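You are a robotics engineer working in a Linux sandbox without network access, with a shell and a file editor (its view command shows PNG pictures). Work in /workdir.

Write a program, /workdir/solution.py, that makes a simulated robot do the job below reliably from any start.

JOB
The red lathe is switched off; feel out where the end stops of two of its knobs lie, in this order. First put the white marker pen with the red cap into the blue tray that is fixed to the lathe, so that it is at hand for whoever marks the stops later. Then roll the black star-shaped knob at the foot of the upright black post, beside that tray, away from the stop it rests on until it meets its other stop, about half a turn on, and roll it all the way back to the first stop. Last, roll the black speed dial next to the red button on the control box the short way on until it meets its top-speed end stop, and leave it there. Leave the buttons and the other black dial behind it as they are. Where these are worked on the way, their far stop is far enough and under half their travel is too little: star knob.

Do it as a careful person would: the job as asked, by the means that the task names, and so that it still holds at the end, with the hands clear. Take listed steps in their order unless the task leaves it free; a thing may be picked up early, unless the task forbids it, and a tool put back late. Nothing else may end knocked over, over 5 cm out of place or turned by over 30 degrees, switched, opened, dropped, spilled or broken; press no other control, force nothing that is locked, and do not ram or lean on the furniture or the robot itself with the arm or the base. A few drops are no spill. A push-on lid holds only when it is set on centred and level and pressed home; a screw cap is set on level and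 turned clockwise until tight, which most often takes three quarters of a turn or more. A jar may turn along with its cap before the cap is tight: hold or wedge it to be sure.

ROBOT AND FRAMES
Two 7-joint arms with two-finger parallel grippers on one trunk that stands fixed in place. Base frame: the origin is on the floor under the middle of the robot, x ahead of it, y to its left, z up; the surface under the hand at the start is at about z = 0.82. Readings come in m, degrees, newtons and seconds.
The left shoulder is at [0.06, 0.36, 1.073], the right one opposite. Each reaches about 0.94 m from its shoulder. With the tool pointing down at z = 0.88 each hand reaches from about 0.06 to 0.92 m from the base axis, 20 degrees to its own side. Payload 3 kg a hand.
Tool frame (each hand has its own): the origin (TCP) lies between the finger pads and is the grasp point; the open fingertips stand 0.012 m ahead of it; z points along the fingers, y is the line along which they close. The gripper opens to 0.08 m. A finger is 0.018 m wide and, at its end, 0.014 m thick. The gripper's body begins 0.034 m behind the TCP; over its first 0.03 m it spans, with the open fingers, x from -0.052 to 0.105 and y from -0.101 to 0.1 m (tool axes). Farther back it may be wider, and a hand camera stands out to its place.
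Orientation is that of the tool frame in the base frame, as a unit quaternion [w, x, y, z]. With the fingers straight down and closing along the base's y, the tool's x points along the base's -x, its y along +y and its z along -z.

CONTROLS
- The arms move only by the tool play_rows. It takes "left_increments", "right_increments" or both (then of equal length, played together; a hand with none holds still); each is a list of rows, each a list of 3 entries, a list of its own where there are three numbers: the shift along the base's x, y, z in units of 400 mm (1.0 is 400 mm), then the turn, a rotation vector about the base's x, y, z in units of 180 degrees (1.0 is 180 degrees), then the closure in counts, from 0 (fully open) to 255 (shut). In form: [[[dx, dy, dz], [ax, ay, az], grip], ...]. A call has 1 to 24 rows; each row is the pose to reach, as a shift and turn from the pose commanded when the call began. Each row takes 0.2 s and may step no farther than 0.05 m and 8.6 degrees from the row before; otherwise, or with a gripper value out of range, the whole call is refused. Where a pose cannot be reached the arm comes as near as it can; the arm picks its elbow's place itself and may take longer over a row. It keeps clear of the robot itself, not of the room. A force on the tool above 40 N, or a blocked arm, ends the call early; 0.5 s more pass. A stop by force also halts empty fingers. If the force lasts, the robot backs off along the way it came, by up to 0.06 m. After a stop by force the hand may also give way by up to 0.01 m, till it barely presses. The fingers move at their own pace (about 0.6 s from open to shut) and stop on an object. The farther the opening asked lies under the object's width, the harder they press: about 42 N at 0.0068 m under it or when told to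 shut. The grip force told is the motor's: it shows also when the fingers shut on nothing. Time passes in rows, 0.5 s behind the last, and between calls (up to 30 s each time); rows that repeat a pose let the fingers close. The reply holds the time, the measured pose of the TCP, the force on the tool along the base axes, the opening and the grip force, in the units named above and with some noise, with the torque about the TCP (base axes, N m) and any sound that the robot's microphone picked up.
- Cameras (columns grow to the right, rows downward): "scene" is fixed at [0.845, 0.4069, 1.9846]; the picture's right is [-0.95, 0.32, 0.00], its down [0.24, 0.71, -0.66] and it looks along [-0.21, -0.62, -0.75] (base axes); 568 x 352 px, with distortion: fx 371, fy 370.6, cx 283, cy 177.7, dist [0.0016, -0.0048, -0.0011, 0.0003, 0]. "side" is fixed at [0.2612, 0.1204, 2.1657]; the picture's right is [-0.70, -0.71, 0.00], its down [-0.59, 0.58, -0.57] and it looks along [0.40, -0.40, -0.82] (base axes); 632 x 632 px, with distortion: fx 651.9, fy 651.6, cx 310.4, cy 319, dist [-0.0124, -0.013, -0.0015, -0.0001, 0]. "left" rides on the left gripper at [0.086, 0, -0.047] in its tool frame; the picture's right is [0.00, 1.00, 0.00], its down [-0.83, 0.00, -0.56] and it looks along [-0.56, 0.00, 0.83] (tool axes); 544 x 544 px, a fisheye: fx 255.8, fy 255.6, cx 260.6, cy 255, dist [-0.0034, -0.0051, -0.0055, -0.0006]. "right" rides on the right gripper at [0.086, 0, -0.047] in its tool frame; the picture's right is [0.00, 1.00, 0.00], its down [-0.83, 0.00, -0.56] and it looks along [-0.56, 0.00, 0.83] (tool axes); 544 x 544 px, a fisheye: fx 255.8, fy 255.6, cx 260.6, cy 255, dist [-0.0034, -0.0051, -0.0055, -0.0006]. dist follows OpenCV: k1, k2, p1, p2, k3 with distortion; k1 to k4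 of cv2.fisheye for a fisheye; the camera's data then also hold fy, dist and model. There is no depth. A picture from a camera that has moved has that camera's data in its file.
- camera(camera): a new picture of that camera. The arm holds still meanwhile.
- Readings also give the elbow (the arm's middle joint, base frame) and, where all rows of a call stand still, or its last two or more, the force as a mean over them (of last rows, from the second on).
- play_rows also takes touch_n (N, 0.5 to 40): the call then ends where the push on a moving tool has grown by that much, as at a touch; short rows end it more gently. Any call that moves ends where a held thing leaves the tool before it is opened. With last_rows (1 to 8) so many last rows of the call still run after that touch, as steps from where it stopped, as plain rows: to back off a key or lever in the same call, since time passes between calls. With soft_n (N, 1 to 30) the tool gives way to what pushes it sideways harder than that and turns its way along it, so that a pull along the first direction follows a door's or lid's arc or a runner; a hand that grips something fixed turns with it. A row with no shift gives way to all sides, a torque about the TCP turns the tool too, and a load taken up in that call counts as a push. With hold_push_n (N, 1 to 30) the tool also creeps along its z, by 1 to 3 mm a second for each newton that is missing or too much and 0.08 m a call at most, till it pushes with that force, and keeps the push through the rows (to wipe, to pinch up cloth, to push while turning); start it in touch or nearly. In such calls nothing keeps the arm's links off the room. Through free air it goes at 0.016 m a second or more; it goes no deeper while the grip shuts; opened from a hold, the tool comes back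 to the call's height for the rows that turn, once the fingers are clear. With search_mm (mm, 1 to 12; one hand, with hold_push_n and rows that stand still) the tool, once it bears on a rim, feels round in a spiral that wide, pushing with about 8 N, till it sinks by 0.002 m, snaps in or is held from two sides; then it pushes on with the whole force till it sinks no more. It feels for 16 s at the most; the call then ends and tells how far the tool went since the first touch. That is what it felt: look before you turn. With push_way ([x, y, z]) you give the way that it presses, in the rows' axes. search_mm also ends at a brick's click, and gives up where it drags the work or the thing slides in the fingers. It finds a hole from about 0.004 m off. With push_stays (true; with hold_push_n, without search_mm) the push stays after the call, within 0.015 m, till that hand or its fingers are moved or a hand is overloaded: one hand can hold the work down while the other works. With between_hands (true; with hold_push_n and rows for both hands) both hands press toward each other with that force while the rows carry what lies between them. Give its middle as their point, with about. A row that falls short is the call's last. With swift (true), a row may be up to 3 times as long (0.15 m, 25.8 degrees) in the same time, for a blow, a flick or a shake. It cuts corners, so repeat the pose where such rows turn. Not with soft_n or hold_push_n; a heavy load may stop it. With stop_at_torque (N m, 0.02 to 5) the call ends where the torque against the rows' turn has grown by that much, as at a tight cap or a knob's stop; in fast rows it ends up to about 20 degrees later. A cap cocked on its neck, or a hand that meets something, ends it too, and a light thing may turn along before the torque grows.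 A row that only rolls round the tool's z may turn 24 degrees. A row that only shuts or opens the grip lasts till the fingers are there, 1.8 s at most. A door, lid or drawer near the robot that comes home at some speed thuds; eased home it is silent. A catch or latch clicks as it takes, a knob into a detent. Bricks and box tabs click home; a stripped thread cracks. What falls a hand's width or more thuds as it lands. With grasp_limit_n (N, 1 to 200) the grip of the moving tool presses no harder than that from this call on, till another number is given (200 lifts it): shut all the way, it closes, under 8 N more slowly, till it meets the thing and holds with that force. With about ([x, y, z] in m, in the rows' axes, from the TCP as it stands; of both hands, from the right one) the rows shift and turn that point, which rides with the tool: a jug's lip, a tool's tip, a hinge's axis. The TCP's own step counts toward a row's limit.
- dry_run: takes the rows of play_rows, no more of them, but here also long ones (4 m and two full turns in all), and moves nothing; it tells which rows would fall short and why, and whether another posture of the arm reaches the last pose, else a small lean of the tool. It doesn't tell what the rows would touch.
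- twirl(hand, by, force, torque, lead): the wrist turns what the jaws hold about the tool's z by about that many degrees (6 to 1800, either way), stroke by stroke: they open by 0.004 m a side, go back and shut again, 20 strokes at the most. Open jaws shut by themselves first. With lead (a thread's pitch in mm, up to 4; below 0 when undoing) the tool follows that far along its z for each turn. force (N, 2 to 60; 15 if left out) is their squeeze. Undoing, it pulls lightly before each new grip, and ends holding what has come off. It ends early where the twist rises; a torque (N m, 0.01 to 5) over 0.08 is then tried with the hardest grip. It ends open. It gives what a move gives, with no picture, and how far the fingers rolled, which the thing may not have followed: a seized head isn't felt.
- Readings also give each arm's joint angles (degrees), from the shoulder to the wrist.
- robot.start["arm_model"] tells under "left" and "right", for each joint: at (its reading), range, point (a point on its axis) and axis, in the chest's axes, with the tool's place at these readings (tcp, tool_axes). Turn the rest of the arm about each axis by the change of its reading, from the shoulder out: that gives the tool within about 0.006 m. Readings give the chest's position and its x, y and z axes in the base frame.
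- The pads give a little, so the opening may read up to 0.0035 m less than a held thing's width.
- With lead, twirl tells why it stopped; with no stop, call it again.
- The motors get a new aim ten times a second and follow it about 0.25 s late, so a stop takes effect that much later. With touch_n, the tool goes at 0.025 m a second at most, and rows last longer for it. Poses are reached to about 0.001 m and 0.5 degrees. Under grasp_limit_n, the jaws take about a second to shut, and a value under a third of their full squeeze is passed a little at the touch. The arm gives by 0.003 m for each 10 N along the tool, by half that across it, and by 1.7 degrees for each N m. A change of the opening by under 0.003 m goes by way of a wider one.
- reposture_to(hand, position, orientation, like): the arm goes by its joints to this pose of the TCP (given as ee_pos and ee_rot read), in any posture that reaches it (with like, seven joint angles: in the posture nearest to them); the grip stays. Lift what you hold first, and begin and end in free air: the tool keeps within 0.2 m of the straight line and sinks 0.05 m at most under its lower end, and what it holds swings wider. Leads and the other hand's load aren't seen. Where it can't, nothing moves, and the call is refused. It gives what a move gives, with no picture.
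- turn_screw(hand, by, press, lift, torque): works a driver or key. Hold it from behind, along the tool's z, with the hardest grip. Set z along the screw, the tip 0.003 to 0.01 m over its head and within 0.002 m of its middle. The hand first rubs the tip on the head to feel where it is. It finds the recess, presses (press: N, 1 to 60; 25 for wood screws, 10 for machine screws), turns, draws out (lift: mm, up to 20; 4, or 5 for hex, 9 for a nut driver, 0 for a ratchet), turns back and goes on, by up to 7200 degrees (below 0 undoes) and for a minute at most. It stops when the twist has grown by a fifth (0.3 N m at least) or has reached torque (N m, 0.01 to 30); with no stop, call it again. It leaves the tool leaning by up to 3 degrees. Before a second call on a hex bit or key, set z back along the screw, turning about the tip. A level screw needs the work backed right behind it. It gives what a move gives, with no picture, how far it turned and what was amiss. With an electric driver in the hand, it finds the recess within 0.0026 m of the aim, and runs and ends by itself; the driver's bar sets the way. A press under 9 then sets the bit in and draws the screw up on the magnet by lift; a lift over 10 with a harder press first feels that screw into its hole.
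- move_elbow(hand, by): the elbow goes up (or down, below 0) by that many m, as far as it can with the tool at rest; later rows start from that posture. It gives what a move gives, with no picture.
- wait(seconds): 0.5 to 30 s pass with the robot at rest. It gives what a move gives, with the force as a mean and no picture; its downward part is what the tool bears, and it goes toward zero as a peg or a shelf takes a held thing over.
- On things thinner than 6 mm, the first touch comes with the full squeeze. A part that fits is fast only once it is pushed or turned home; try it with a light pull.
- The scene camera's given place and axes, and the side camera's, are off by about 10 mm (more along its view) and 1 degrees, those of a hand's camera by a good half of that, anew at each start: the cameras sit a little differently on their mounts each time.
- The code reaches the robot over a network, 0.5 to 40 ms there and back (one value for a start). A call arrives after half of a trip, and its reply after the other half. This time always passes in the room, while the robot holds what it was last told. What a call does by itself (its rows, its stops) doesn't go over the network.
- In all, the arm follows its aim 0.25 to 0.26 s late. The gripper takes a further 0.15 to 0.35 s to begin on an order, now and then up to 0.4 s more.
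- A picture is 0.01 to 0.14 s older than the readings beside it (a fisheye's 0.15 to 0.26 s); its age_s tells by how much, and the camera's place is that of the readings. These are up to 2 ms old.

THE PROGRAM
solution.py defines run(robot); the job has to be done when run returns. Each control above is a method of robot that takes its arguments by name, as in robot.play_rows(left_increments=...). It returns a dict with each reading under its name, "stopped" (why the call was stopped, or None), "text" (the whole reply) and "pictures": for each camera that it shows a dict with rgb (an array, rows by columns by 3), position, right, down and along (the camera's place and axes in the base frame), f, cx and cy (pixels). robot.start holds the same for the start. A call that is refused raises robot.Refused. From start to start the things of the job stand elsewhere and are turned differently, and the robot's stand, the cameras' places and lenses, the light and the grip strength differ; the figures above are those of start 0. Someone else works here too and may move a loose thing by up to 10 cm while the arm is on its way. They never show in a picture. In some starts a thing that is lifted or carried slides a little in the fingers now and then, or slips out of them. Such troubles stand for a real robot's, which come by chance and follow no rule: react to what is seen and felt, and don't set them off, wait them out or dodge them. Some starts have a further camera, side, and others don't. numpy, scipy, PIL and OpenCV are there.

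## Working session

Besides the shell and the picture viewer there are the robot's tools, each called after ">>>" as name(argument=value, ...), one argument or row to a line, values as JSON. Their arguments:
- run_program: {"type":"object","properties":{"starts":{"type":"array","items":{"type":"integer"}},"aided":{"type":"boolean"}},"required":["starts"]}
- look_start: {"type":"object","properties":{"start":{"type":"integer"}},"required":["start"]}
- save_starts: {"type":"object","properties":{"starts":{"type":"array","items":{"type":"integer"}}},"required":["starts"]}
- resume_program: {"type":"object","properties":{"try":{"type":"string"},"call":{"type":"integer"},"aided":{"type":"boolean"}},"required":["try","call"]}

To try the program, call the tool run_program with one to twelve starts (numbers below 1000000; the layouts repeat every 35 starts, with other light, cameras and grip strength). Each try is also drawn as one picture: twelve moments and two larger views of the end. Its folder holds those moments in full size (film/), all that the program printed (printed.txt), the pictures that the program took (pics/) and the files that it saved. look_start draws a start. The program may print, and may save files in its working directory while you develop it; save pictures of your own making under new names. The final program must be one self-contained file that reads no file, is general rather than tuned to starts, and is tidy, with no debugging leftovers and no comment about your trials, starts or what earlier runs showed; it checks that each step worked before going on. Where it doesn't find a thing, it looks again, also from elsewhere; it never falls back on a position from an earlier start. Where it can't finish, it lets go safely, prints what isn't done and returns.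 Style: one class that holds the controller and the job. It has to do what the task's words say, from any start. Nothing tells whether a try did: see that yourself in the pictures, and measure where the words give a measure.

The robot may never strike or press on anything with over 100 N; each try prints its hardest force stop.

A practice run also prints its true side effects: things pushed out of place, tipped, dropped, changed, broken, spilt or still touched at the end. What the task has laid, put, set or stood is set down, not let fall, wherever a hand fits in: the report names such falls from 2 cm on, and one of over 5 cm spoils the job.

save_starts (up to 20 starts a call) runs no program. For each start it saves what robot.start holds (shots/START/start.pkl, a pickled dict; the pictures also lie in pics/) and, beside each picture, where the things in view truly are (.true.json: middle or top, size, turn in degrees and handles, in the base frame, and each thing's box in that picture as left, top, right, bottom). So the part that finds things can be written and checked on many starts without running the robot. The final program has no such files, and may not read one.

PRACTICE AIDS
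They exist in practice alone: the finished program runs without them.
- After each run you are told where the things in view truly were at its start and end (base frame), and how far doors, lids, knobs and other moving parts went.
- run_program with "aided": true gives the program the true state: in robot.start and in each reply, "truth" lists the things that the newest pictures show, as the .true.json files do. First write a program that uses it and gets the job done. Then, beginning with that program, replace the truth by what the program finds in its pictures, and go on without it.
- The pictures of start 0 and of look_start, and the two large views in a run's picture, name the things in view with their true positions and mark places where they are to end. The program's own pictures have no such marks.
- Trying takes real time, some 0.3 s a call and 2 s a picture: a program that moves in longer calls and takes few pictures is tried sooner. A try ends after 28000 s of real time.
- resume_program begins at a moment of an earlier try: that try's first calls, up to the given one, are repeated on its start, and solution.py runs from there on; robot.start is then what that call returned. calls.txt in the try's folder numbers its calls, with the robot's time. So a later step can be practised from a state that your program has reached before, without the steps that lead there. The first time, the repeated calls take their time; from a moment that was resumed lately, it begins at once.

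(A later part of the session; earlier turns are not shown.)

>>> run_program(
  starts=[13,2],
  aided=true,
)

```text
start 13: the program ran to its end; ended at 264 s after 171 calls; force stops 0; side effects: none; picture: runs/013_start13/film.png
truly, at the start (base frame, m): marker pen middle [0.339, -0.209, 0.829], turned 117.0 degrees; blue dust tray top [0.798, -0.15, 0.968], turned -90.0 degrees; star knob middle [0.846, -0.322, 0.998], turned to 180.0 degrees (shut 0.0, open 180.0); speed dial middle [0.923, -0.497, 1.216], turned to 235.0 degrees (shut 0.0, open 270.0)
truly, at the end (base frame, m): marker pen middle [0.799, -0.149, 0.979], turned 121.0 degrees; blue dust tray top [0.798, -0.15, 0.968], turned -90.0 degrees; star knob middle [0.846, -0.322, 0.998], turned to 180.0 degrees (shut 0.0, open 180.0); speed dial middle [0.923, -0.497, 1.216], turned to 269.9 degrees (shut 0.0, open 270.0); green start button middle [0.919, -0.416, 1.213], slid to -0.0 (shut 0.0, open 0.004); red stop button middle [0.919, -0.452, 1.213], slid to -0.0 (shut 0.0, open 0.004); chuck screw middle [0.916, -0.287, 1.132], turned to 853.3 degrees (shut 0.0, open 1440.0); accessory post middle [0.884, -0.3, 1.047], slid to -0.0 (shut 0.0, open 0.035); first chuck jaw middle [0.914, -0.254, 1.101], slid to 0.008 (shut 0.0, open 0.014); fourth chuck jaw middle [0.946, -0.254, 1.141], slid to 0.008 (shut 0.0, open 0.014); four-jaw chuck middle [0.95, -0.335, 1.105], turned to -0.0 degrees (shut 0.0, open 360.0); direction switch middle [0.976, -0.501, 1.215], turned to 0.0 degrees (shut 0.0, open 60.0); second chuck jaw middle [0.954, -0.254, 1.069], slid to 0.008 (shut 0.0, open 0.014); blue resin handle middle [0.95, -0.167, 1.105], turned 90.0 degrees; third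 chuck jaw middle [0.986, -0.254, 1.109], slid to 0.008 (shut 0.0, open 0.014)
truly, parts that move: star knob turns from 0 (shut) to 180 (open) degrees: 180 at the start, -0 to 180 on the way, 180 at the end; speed dial turns from 0 (shut) to 270 (open) degrees: 235 at the start, 235 to 270 on the way, 269.9 at the end; first chuck jaw slides from 0 (shut) to 14 (open) mm: 8 at the start, 8 to 8 on the way, 8 at the end; green start button slides from 0 (shut) to 4 (open) mm: -0 at the start, -0 to -0 on the way, -0 at the end; fourth chuck jaw slides from 0 (shut) to 14 (open) mm: 8 at the start, 8 to 8 on the way, 8 at the end; accessory post slides from 0 (shut) to 35 (open) mm: -0 at the start, -0 to -0 on the way, -0 at the end; red stop button slides from 0 (shut) to 4 (open) mm: -0 at the start, -0 to -0 on the way, -0 at the end; four-jaw chuck turns from 0 (shut) to 360 (open) degrees: -0 at the start, -0 to -0 on the way, -0 at the end
The star knob's stops lie 182 degrees apart; it is back on the first.
The speed dial met its top-speed stop after 38 degrees.
The job is done.

start 2: the program ran to its end; ended at 213 s after 151 calls; force stops 0; side effects: none; picture: runs/013_start2/film.png
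truly, at the start (base frame, m): marker pen middle [0.323, 0.032, 0.829], turned 70.0 degrees; blue dust tray top [0.798, -0.05, 0.968], turned -90.0 degrees; star knob middle [0.846, -0.222, 0.998], turned to 180.0 degrees (shut 0.0, open 180.0); speed dial middle [0.923, -0.397, 1.216], turned to 235.0 degrees (shut 0.0, open 270.0)
truly, at the end (base frame, m): marker pen middle [0.79, -0.055, 0.977], turned -59.0 degrees; blue dust tray top [0.798, -0.05, 0.968], turned -90.0 degrees; star knob middle [0.846, -0.222, 0.998], turned to 180.0 degrees (shut 0.0, open 180.0); speed dial middle [0.923, -0.397, 1.216], turned to 235.0 degrees (shut 0.0, open 270.0); accessory post middle [0.884, -0.2, 1.047], slid to -0.0 (shut 0.0, open 0.035); tool rest banjo middle [0.943, -0.167, 0.973], slid to -0.0 (shut -0.05, open 0.012); banjo clamp plate middle [0.95, -0.198, 0.931], slid to 0.0 (shut -0.004, open 0.26); tee handle jaw key middle [0.694, -0.248, 0.826], turned -102.0 degrees; first chuck jaw middle [0.914, -0.154, 1.101], slid to 0.008 (shut 0.0, open 0.014); four-jaw chuck middle [0.95, -0.235, 1.105], turned to -0.0 degrees (shut 0.0, open 360.0); chuck screw middle [0.916, -0.187, 1.132], turned to 853.3 degrees (shut 0.0, open 1440.0); second chuck jaw middle [0.954, -0.154, 1.069], slid to 0.008 (shut 0.0, open 0.014); masking tape middle [0.68, -0.13, 0.832], turned -90.0 degrees; fourth chuck jaw middle [0.946, -0.154, 1.141], slid to 0.008 (shut 0.0, open 0.014); thin drill bit middle [0.943, -0.083, 0.948], turned -97.0 degrees; third chuck jaw middle [0.986, -0.154, 1.109], slid to 0.008 (shut 0.0, open 0.014)
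truly, parts that move: star knob turns from 0 (shut) to 180 (open) degrees: 180 at the start, 174.5 to 180 on the way, 180 at the end; speed dial turns from 0 (shut) to 270 (open) degrees: 235 at the start, 235 to 235 on the way, 235 at the end; chuck screw turns from 0 (shut) to 1440 (open) degrees: 853.3 at the start, 853.3 to 853.3 on the way, 853.3 at the end; green start button slides from 0 (shut) to 4 (open) mm: -0 at the start, -0 to -0 on the way, -0 at the end; first chuck jaw slides from 0 (shut) to 14 (open) mm: 8 at the start, 8 to 8 on the way, 8 at the end; fourth chuck jaw slides from 0 (shut) to 14 (open) mm: 8 at the start, 8 to 8 on the way, 8 at the end; red stop button slides from 0 (shut) to 4 (open) mm: -0 at the start, -0 to -0 on the way, -0 at the end; accessory post slides from 0 (shut) to 35 (open) mm: -0 at the start, -0 to -0 on the way, -0 at the end
Not done: the star knob there and back, the speed dial to its stop (the star knob's first stop wasn't felt).
```

```bash
cd /workdir; ls runs; cat src/0_head.py src/1_motion.py
```

```text
003_start0
004_start0
005_start0
006_start0
007_start0
008_start0
009_start0
010_start1
010_start12
010_start3
010_start5
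011_start13
011_start20
011_start26
011_start28
011_start33
011_start9
012_start26
013_start13
013_start2
"""Puts the marker pen into the lathe's tray, then feels out the end stops of two knobs.

The right arm does the work and its hand camera finds everything. Lengths are in
metres and angles in degrees. Lathe axes: x away from the operator, y along the bed
toward the tailstock, z up.
"""
import cv2
import numpy as np
from scipy.optimize import least_squares
from scipy.spatial.transform import Rotation

X, Y, Z = np.eye(3)

BENCH_Z = 0.82
FULL_OPENING = 0.08
FINGERTIP = 0.012
FINGER_HALF_WIDTH = 0.009
ARM_GIVE = 0.00015

# The pen, along its axis from its middle; the cap is at the positive end.
PEN_HALF = 0.0675
PEN_RADIUS = 0.0084
PEN_CAP_RADIUS = 0.009
PEN_BARREL = (-0.0598, 0.0202)

# The lathe's parts in its own axes, from the middle of the tray's floor.
TRAY_OVER_BENCH = 0.148
TRAY_HALF = np.array([0.056, 0.0735])
TRAY_DEPTH = 0.027
TRAY_TAPER = 0.008
TRAY_CORNER = 0.012
TRAY_DIAGONAL = 122.0
RED_BUTTON = np.array([0.121, -0.302, 0.2485])
DIAL_TOP = np.array([0.125, -0.347, 0.2573])
DIAL_CAP_RADIUS = 0.010
DIAL_WIDTH = 0.0256
DIAL_LAST_MARK = 135.0
KNOB_FACE = np.array([0.041, -0.176, 0.030])
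KNOB_HEADING = 30.0
KNOB_WIDTH = 0.0317
KNOB_TRAVEL = 180.0
# The corners of one of the star's four lobes, as angle and radius.
KNOB_LOBE = ((-33.0, 0.0096), (-9.0, 0.0183), (9.0, 0.0183), (33.0, 0.0096))

# Where the hand goes: offsets, and the heading, pitch and roll of the tool.
TRAY_STATIONS = (((-0.12, -0.12, 0.31), (0, 85, 0)), ((-0.18, -0.05, 0.19), (10, 80, 75)),
                 ((-0.16, -0.12, 0.19), (0, 70, -70)), ((-0.04, -0.02, 0.17), (15, 50, -150)),
                 ((-0.03, 0.03, 0.14), (20, 65, -80)))
BENCH_STATIONS = (((-0.03, 0, 0.35), (0, 90, 0)), ((0.13, 0, 0.28), (0, 90, 0)),
                  ((0, 0.13, 0.28), (35, 90, 0)), ((0.03, -0.15, 0.28), (-35, 90, 0)))
DIAL_STATIONS = (((-0.10, 0.02, 0.06), (-5, 30, -150)), ((-0.10, -0.01, 0.045), (-15, 30, -170)),
                 ((-0.05, 0, 0.06), (-10, 40, -150)))
TRAY_APPROACH = np.array([-0.20, -0.08, 0.075])
DIAL_PITCH = 42.0


def unit(vector):
    return vector / np.maximum(np.linalg.norm(vector, axis=-1, keepdims=True), 1e-12)


def spin(axis, angle):
    """The matrix of a turn about an axis."""
    return cv2.Rodrigues(np.asarray(axis, float) * np.radians(angle))[0]


def level(angle):
    """Level unit vectors with the given headings."""
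    angle = np.radians(angle)
    return np.stack([np.cos(angle), np.sin(angle), np.zeros_like(angle)], -1)


def heading_of(vector):
    return np.degrees(np.arctan2(vector[1], vector[0]))


def aim(heading, pitch, roll):
    """A tool orientation. Pitch 90 points down; with roll 0 the camera is under the hand."""
    return spin(Z, heading) @ spin(Y, pitch + 90) @ spin(Z, roll)


def wrap(angle, period=360.0):
    return (angle + period / 2) % period - period / 2


class LatheJob:
    """The controller of the right arm, its vision, and the job."""

    class Trouble(Exception):
        """A step can't be done or didn't work."""

    def __init__(self, robot):
        self.robot = robot
        self.reading = robot.start
        self.model = {key: np.array(value, float) for key, value in robot.start["arm_model"]["right"].items()}
        self.chest = np.array(robot.start["chest position"], float)
        self.shoulder = self.chest + self.model["point"][0]
        self.pos, self.rot = self.measured()
        self.closure = 0
        self.rng = np.random.default_rng(0)
        self.views = []
        self.matches = []
        self.mount = np.zeros(6)
        self.bench_z = BENCH_Z
        self.tray = None
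        self.yaw = 0.0
        self.pen_rest = None

    # ------------------------------------------------------------------ readings

    def measured(self):
        w, x, y, z = self.reading["right_ee_rot"]
        return np.array(self.reading["right_ee_pos"], float), Rotation.from_quat([x, y, z, w]).as_matrix()

    def joints(self):
        return np.array(self.reading["right_joint angles"], float)

    def opening(self):
        return self.reading["right_opening"]

    def load(self, samples=1):
        """The mean force and torque on the tool at rest."""
        forces, torques = [], []
        for _ in range(samples):
            self.reading = self.robot.wait(seconds=0.5)
            forces.append(self.reading.get("right_mean force", self.reading["right_force"]))
            torques.append(self.reading["right_moment"])
        return np.mean(forces, 0), np.mean(torques, 0)

    # ------------------------------------------------------------------ postures

    def chain(self, joints):
        """The tool's position and axes and the elbow's position at these joint angles."""
        model, turn, shift, elbow = self.model, np.eye(3), self.chest, None
        for index, point in enumerate(model["point"]):
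            if index == 3:
                elbow = turn @ point + shift
            step = spin(model["axis"][index], joints[index] - model["at"][index])
            shift = shift + turn @ (point - step @ point)
            turn = turn @ step
        return turn @ model["tcp"] + shift, turn @ model["tool_axes"].T, elbow

    def posture(self, pos, rot, seed):
        """Joint angles for a pose, and their strain (0 is comfortable, over 10 is no use).

        The elbow is kept on the inner side of the shoulder, where the room is free.
        """
        low, high = self.model["range"].T
        margin = np.array([15, 15, 15, 8, 15, 15, 15])

        def misfit(joints):
            tool, axes, elbow = self.chain(joints)
            inward = elbow[1] - self.shoulder[1]
            return np.concatenate([
                (tool - pos) * 1000, cv2.Rodrigues(axes @ rot.T)[0].ravel() * 300,
                [(inward - np.clip(inward, 0.07, 0.22)) * 30, max(0.0, 10 - joints[1]) * 0.2,
                 max(0.0, 45 - joints[3]) * 0.2],
                np.maximum(0, margin - np.minimum(joints - low, high - joints)) * 0.3,
                (joints - seed) * 0.001])

        fit = least_squares(misfit, np.clip(seed, low + 1, high - 1), bounds=(low, high), x_scale=50,
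                            ftol=1e-3, max_nfev=60)
        return fit.x, fit.cost

    def best_posture(self, pos, rot, wrist_over=False):
        """The easiest posture for a pose, with the wrist under the tool's axis or over it."""
        found = []
        for shoulder in ([40, 25, -40], [110, 30, -90]):
            seed = np.array(shoulder + [110, 135 if wrist_over else 15, 45, 0], float)
            rest = self.chain(seed)[1].T @ rot
            seed[6] = wrap(np.degrees(np.arctan2(rest[1, 0] - rest[0, 1], rest[0, 0] + rest[1, 1])) + 45) - 45
            for other_way in (0, -np.sign(seed[6] + 45) * 360)[:1 + (abs(seed[6] + 45) > 110)]:
                joints, strain = self.posture(pos, rot, seed + np.eye(7)[6] * other_way)
                if (abs(joints[4]) > 100) != wrist_over and joints[5] < 0:
                    strain += 20
                found.append((strain + 0.002 * np.abs(joints - self.joints()).max(), joints))
        strain, joints = min(found, key=lambda entry: entry[0])
        return joints, strain

    def is_safe_swing(self, start, end):
        """Whether turning the joints evenly keeps the elbow in and the tool near a straight line."""
        poses = [self.chain(start + (end - start) * share) for share in np.linspace(0, 1, 15)]
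        tools, elbows = np.array([pose[0] for pose in poses]), np.array([pose[2] for pose in poses])
        way = unit(tools[-1] - tools[0])
        along = np.clip((tools - tools[0]) @ way, 0, np.linalg.norm(tools[-1] - tools[0]))
        stray = np.linalg.norm(tools - tools[0] - along[:, None] * way, axis=1).max()
        return (stray < 0.08 and tools[:, 2].min() > min(tools[0, 2], tools[-1, 2]) - 0.025
                and elbows[:, 1].min() > min(elbows[0, 1], self.shoulder[1]) - 0.015)

    # ------------------------------------------------------------------ motion

    def travel(self, pos, rot, wrist_over=False):
        """Goes through free air by the joints, so that the posture is the planned one."""
        joints, strain = self.best_posture(pos, rot, wrist_over)
        if strain > 10:
            raise self.Trouble(f"the place {np.round(pos, 3)} is out of reach")
        self.swing(np.array(pos, float), rot, joints)

    def swing(self, pos, rot, joints, splits=3):
        start = self.joints()
        if not self.is_safe_swing(start, joints):
            if splits == 0:
                raise self.Trouble("there is no safe way for the arm")
            halfway = (start + joints) / 2
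            via_pos, via_rot = (self.pos + pos) / 2, self.chain(halfway)[1]
            self.swing(via_pos, via_rot, self.posture(via_pos, via_rot, halfway)[0], splits - 1)
            self.swing(pos, rot, joints, splits - 1)
            return
        x, y, z, w = Rotation.from_matrix(rot).as_quat().tolist()
        self.reading = self.robot.reposture_to(hand="right", position=pos.tolist(), orientation=[w, x, y, z],
                                               like=joints.tolist())
        self.pos, self.rot = pos, rot
        if self.reading["stopped"]:
            self.pos, self.rot = self.measured()
            raise self.Trouble(self.reading["stopped"])

    def line(self, pos=None, rot=None, step=0.02, turn=5.0, hold=0, **options):
        """Moves the tool in a straight line; returns whether it went all the way."""
        start_pos, start_rot = self.pos, self.rot
        shift = np.zeros(3) if pos is None else pos - start_pos
        twist = np.zeros(3) if rot is None else Rotation.from_matrix(rot @ start_rot.T).as_rotvec()
        count = int(np.ceil(max(np.linalg.norm(shift) / step, np.degrees(np.linalg.norm(twist)) / turn, 0.5)))
        shares = np.minimum(np.arange(1, count + hold + 1) / count, 1.0)
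        done = 0.0
        for first in range(0, len(shares), 24):
            part = shares[first:first + 24]
            rows = [[(shift * share / 0.4).tolist(), (twist * share / np.pi).tolist(), self.closure]
                    for share in part - done]
            self.reading = self.robot.play_rows(right_increments=rows, **options)
            if self.reading["stopped"]:
                self.pos, self.rot = self.measured()
                return False
            done = part[-1]
            self.pos, self.rot = start_pos + shift * done, cv2.Rodrigues(twist * done)[0] @ start_rot
        return True

    def open_to(self, width):
        self.closure = int(round(255 * (1 - width / FULL_OPENING)))
        self.line(hold=3)

    def grip(self, force):
        """Shuts the fingers and returns the width that they hold."""
        self.closure = 255
        self.line(hold=4, grasp_limit_n=force)
        return self.opening()

    def park_left_arm(self):
        shoulder = self.chest + self.robot.start["arm_model"]["left"]["point"][0]
        shift = shoulder + [0.26, -0.06, 0.36] - self.reading["left_ee_pos"]
        count = int(np.clip(np.ceil(np.linalg.norm(shift) / 0.035), 1, 24))
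        rows = [[(shift * row / count / 0.4).tolist(), [0, 0, 0], 0] for row in range(1, count + 1)]
        self.reading = self.robot.play_rows(left_increments=rows)

    def on_lathe(self, place):
        return self.tray + spin(Z, self.yaw) @ place
```

```bash
cd /workdir; cat src/2_vision.py
```

```text
    # ------------------------------------------------------------------ camera

    def look(self):
        """A view from the hand camera, once the arm has settled."""
        self.load()
        return self.view_of(self.robot.camera(camera="right")["pictures"]["right"])

    @staticmethod
    def view_of(picture):
        """A picture with its colour maps; they are NaN outside the lens and on the hand's body."""
        rows, columns = np.indices(picture["rgb"].shape[:2])
        across, down = (columns - picture["cx"]) / picture["f"], (rows - picture["cy"]) / picture["f"]
        clear = (np.hypot(across, down) < 1.05) & (down < 0.66 - 0.2 * across ** 2)
        rgb = cv2.GaussianBlur(picture["rgb"].astype(np.float32), (0, 0), 0.6)
        rgb[~clear] = np.nan
        red, green, blue = cv2.split(rgb)
        bright = rgb.max(2) + 20
        axes = Rotation.from_matrix(np.transpose([picture["right"], picture["down"], picture["along"]]))
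        return dict(picture, axes=axes.as_matrix(), clear=clear,
                    red=np.clip(np.minimum(red - green, red - 2 * green + blue) / bright / 0.45, 0, 1),
                    blue=np.clip((blue - red) / bright / 0.35, -0.5, 1),
                    pale=np.log((rgb.min(2) + 20) ** 2 / bright), shade=np.log(rgb + 10))

    def camera_pose(self, view):
        """The camera's true place and axes."""
        return (view["position"] + view["axes"] @ self.mount[3:],
                view["axes"] @ cv2.Rodrigues(self.mount[:3])[0])

    @staticmethod
    def stretch(view, angle):
        """The fisheye's ratio of picture radius to the angle off its axis."""
        return np.polyval([*view["dist"][::-1], 1], angle ** 2)

    def bearings(self, view, pixels):
        """Unit vectors toward pixels, in the camera's axes."""
        flat = (pixels - [view["cx"], view["cy"]]) / [view["f"], view["fy"]]
        angle = radius = np.linalg.norm(flat, axis=-1, keepdims=True)
        for _ in range(4):
            angle = radius / self.stretch(view, angle)
        return np.concatenate([unit(flat) * np.sin(angle), np.cos(angle)], -1)

    def sample(self, view, colour, points):
        """A colour map's values where the points (one row for each guess) are seen."""
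        place, axes = self.camera_pose(view)
        local = (points - place).reshape(len(points), -1, 3) @ axes
        radius = np.hypot(local[..., 0], local[..., 1]) + 1e-9
        angle = np.arctan2(radius, local[..., 2])
        scale = angle * self.stretch(view, angle) / radius
        columns = (local[..., 0] * scale * view["f"] + view["cx"]).astype(np.float32)
        rows = (local[..., 1] * scale * view["fy"] + view["cy"]).astype(np.float32)
        values = cv2.remap(view[colour], columns, rows, cv2.INTER_LINEAR, borderValue=(np.nan,) * 3)
        return values.reshape(points.shape[:-1] + values.shape[2:])

    def contrast(self, view, colour, inside, outside):
        return np.nan_to_num(self.sample(view, colour, inside) - self.sample(view, colour, outside))

    def spots(self, view, colour, least, height, cell):
        """The cells of a level plane in which this colour is seen."""
        place, axes = self.camera_pose(view)
        rays = self.bearings(view, np.argwhere(view[colour] > least)[:, ::-1]) @ axes.T
        rays = rays[rays[:, 2] < -0.3]
        points = place + rays * (height - place[2]) / rays[:, 2:]
        cells = np.unique(np.round(points[:, :2] / cell), axis=0) * cell
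        return np.column_stack([cells, np.full(len(cells), height)])

    def calibrate(self, views):
        """Finds how the camera sits on its mount: rays to a feature from two views must meet."""
        sift = cv2.SIFT_create(contrastThreshold=0.015, enable_precise_upscale=True)
        for view in views:
            keys, marks = sift.detectAndCompute(cv2.cvtColor(view["rgb"], cv2.COLOR_RGB2GRAY),
                                                view["clear"].astype(np.uint8))
            if len(keys) < 20:
                continue
            view["marks"], view["rays"] = marks, self.bearings(view, np.array([key.pt for key in keys]))
            for other in self.views:
                pairs = [(best.queryIdx, best.trainIdx)
                         for best, second in cv2.BFMatcher().knnMatch(marks, other["marks"], k=2)
                         if best.distance < 0.7 * second.distance
                         and view["rays"][best.queryIdx] @ other["rays"][best.trainIdx] < 0.9999]
                if len(pairs) >= 8 and np.linalg.norm(np.subtract(view["position"], other["position"])) > 0.02:
                    self.matches.append((view, other, *np.transpose(pairs)))
            self.views.append(view)

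        def misses(mount):
            self.mount, result = mount, [np.zeros(0)]
            for view, other, own, theirs in self.matches:
                (place, axes), (other_place, other_axes) = self.camera_pose(view), self.camera_pose(other)
                ray, other_ray = view["rays"][own] @ axes.T, other["rays"][theirs] @ other_axes.T
                normal, other_normal = np.cross(other_place - place, [ray, other_ray])
                result.append(view["f"] * (normal * other_ray).sum(1)
                              / np.sqrt((normal ** 2 + other_normal ** 2).sum(1)))
            return np.concatenate(result)

        mount = self.mount
        for gate in (15.0, 3.0, 1.5):
            kept = np.abs(misses(mount)) < gate
            if kept.sum() < 100:
                raise self.Trouble("the pictures have too little in common to calibrate the camera")
            mount = least_squares(lambda trial: misses(trial)[kept], mount, loss="cauchy", f_scale=gate / 6,
                                  x_scale=0.01).x
        self.mount = mount

    # ------------------------------------------------------------------ finding things

    def fit(self, score, guesses, spread):
        """The best parameters and their score, bred from the best guesses in ever finer steps.

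        score(parameters, gap) rates each row by contrasts over this gap to each side of an outline.
        """
        def fittest(trials, gap):
            scores = [score(trials[first:first + 2000], gap) for first in range(0, len(trials), 2000)]
            return trials[np.argsort(np.concatenate(scores))[-40:]]

        elite = fittest(guesses, spread[0])
        for scale in np.geomspace(1, 0.04, 25):
            parent, one, other = elite[self.rng.integers(len(elite), size=(3, 400))]
            children = (parent + (one - other) * self.rng.uniform(0, 0.8, (400, 1))
                        + self.rng.normal(size=parent.shape) * spread * scale * 0.6)
            elite = fittest(np.vstack([elite, children]), max(spread[0] * scale, 0.0013))
        return elite[-1], score(elite[-1:], 0.0025)[0]

    @staticmethod
    def grid(rows, *columns):
        """Each row, continued with each combination of the further columns' values."""
        rest = np.reshape(np.meshgrid(*columns), (len(columns), -1)).T
        return np.hstack([np.repeat(rows, len(rest), 0), np.tile(rest, (len(rows), 1))])

    def tray_score(self, views, poses, gap):
        """How well a tray's outline (x, y, z of the floor, yaw, swell) parts blue from the rest."""
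        quarter = np.array([0, 0, 0, 0, 30, 60, 90, 90, 90, 90])
        shares = np.array([[1, .2], [1, .5], [1, .75], *[[1, 1]] * 4, [.75, 1], [.5, 1], [.2, 1]])
        corner = np.column_stack([shares * (TRAY_HALF - TRAY_CORNER), np.full(10, TRAY_DEPTH)])
        mirrors = np.array([[1, 1, 1], [1, -1, 1], [-1, 1, 1], [-1, -1, 1]])[:, None]
        frames = Rotation.from_euler("z", poses[:, 3:4], degrees=True).as_matrix().transpose(0, 2, 1)
        outward = (level(quarter) * mirrors).reshape(-1, 3) @ frames
        rim = poses[:, None, :3] + (corner * mirrors).reshape(-1, 3) @ frames
        rim += outward * (TRAY_CORNER + poses[:, None, 4:])
        foot = rim - outward * TRAY_TAPER - Z * TRAY_DEPTH
        total = 0.0
        for view in views:
            place = self.camera_pose(view)[0]
            foot_seen = place + (foot - place) * (rim - place)[..., 2:] / (foot - place)[..., 2:]
            edge = rim + outward * np.maximum(0, ((foot_seen - rim) * outward).sum(-1, keepdims=True))
            total += self.contrast(view, "blue", edge - outward * gap, edge + outward * gap).mean(1)
        return total / len(views)

    def pen_cues(self, view, middles, ways, gap):
        """Contrasts that pens with these middles and directions to the cap would show.

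        They are, in this order: both sides of the white barrel, the red cap's sides, its seam with
        the barrel, the red plug's seam, and the two ends.
        """
        toward = self.camera_pose(view)[0] - middles
        sides = unit(np.cross(ways, toward))
        frames = np.stack([ways, sides, np.cross(sides, ways)], 1)

        def points(alongs, acrosses, radius):
            along, across = np.meshgrid(alongs, acrosses)
            local = np.stack([along, across, np.sqrt(np.maximum(0, radius ** 2 - across ** 2))], -1)
            return (middles[:, None] + local.reshape(-1, 3) @ frames).reshape(-1, *local.shape)

        def flanks(colour, alongs, radius):
            inside, outside = (points(alongs, np.array([-half, half]), radius) for half in (radius - gap, radius + gap))
            return np.clip(self.contrast(view, colour, inside, outside), -1, 1).mean(2)

        def seam(along, step):
            inside, outside = (points([place], np.linspace(-0.005, 0.005, 4), PEN_RADIUS)
                               for place in (along + step, along - step))
            return self.contrast(view, "red", inside, outside).mean((1, 2))

        def tip(sign):
            face_seen = np.sign((toward * ways).sum(1, keepdims=True) * sign - PEN_HALF)
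            edge = middles + ways * sign * PEN_HALF - frames[:, 2] * face_seen * 0.9 * PEN_RADIUS
            beyond = unit(ways * sign - frames[:, 2] * face_seen) * gap
            return self.contrast(view, "red", (edge - beyond)[:, None], (edge + beyond)[:, None])[:, 0]

        plug, collar = PEN_BARREL
        barrel = flanks("pale", np.linspace(plug + 0.004, collar - 0.006, 9), PEN_RADIUS)
        cap = flanks("red", np.linspace(collar + 0.004, PEN_HALF - 0.008, 5), PEN_CAP_RADIUS)
        return np.column_stack([barrel, cap.mean(1), seam(collar, gap), seam(plug, -gap), (tip(1) + tip(-1)) / 2])

    def search_pen(self, view, floor_z, centre, reach, loose=False):
        """The best pen within reach of a centre: its middle, the direction to its cap, its score.

        It lies on a level floor, or if loose, maybe aslant on something over that floor.
        """
        def ways(poses):
            slope = np.radians(poses[:, 4:])
            return level(poses[:, 3]) * np.cos(slope) + Z * np.sin(slope)

        def score(poses, gap):
            cues = self.pen_cues(view, poses[:, :3], ways(poses), gap)
            return (2 * cues.mean(1) + cues[:, :4].min(1)) / 3

        guesses = self.grid(self.spots(view, "red", 0.5, floor_z + PEN_RADIUS, 0.007), np.arange(0, 360, 8), [0])
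        guesses[:, :3] -= ways(guesses) * (PEN_BARREL[1] + PEN_HALF) / 2
        guesses = guesses[np.linalg.norm((guesses[:, :3] - centre)[:, :2], axis=1) < reach]
        if len(guesses) == 0:
            return centre, X, 0.0
        pose, merit = self.fit(score, guesses, [0.005, 0.005, 0.01 * loose, 5, 8 * loose])
        return pose[:3], ways(pose[None])[0], merit

    def pen_in_hand(self, view):
        """The held pen's middle and direction in tool axes, and the score."""
        pos, rot = self.measured()

        def in_tool(poses):
            angle = np.radians(poses[:, 2:])
            ways = X * np.cos(angle) + Z * np.sin(angle)
            return -ways * poses[:, :1] + np.cross(ways, Y) * poses[:, 1:2], ways

        def score(poses, gap):
            middles, ways = in_tool(poses)
            return self.pen_cues(view, pos + middles @ rot.T, ways @ rot.T, gap).mean(1)

        guesses = self.grid(np.arange(-0.06, 0.061, 0.003)[:, None], np.linspace(-0.012, 0.012, 9), np.arange(0, 360, 4))
        pose, merit = self.fit(score, guesses, [0.004, 0.003, 4])
        middles, ways = in_tool(pose[None])
        return middles[0], ways[0], merit

    def disc_score(self, views, colour, discs, gap):
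        """How well level discs (x, y, z, radius) part this colour from the rest."""
        outward, gap = level(np.arange(0, 360, 15)), min(gap, 0.003)
        rim = discs[:, None, :3] + outward * discs[:, None, 3:]
        return np.mean([self.contrast(view, colour, rim - outward * gap, rim + outward * gap).mean(1)
                        for view in views], 0)

    def pointer_angle(self, views, dial):
        """Where the dial's white line points, clockwise from the lathe's x."""
        angles = np.arange(360.0)
        spokes = dial + level(self.yaw - angles)[:, None] * np.linspace(0.005, 0.0125, 12)[:, None]
        beside = level(self.yaw - angles + 90)[:, None] * 0.0022
        ridge = sum(np.minimum(self.contrast(view, "pale", spokes, spokes + beside),
                               self.contrast(view, "pale", spokes, spokes - beside)).mean(1) for view in views)
        return angles[np.argmax(ridge)]

    def knob_score(self, views, poses, gap):
        """How well the edges of a star (x, y, z of its face, lobe angle) lie on edges in the views."""
        axis = level(self.yaw + KNOB_HEADING)
        face = np.array([np.cross(axis, Z), Z, np.zeros(3)])
        corners = np.array([level(angle + lobe) * radius for lobe in (0, 90, 180, 270) for angle, radius in KNOB_LOBE])
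        edges = np.roll(corners, -1, 0) - corners
        outline = np.concatenate([corners + edges * share for share in (0.2, 0.5, 0.8)])
        outward = np.tile(unit(np.cross(edges, Z)), (3, 1))
        frames = Rotation.from_euler("z", poses[:, 3:], degrees=True).as_matrix().transpose(0, 2, 1) @ face
        inside = poses[:, None, :3] + (outline - outward * gap * 0.6) @ frames
        outside = poses[:, None, :3] + (outline + outward * gap * 0.6) @ frames
        total = 0.0
        for view in views:
            inner, outer = self.sample(view, "shade", inside), self.sample(view, "shade", outside)
            own = np.median(inner, 1, keepdims=True)
            inner_step, outer_step = (np.tanh(3 * np.linalg.norm(shade - own, axis=-1)) for shade in (inner, outer))
            total += np.nan_to_num(outer_step - inner_step).mean(1)
        return total / len(views)
```

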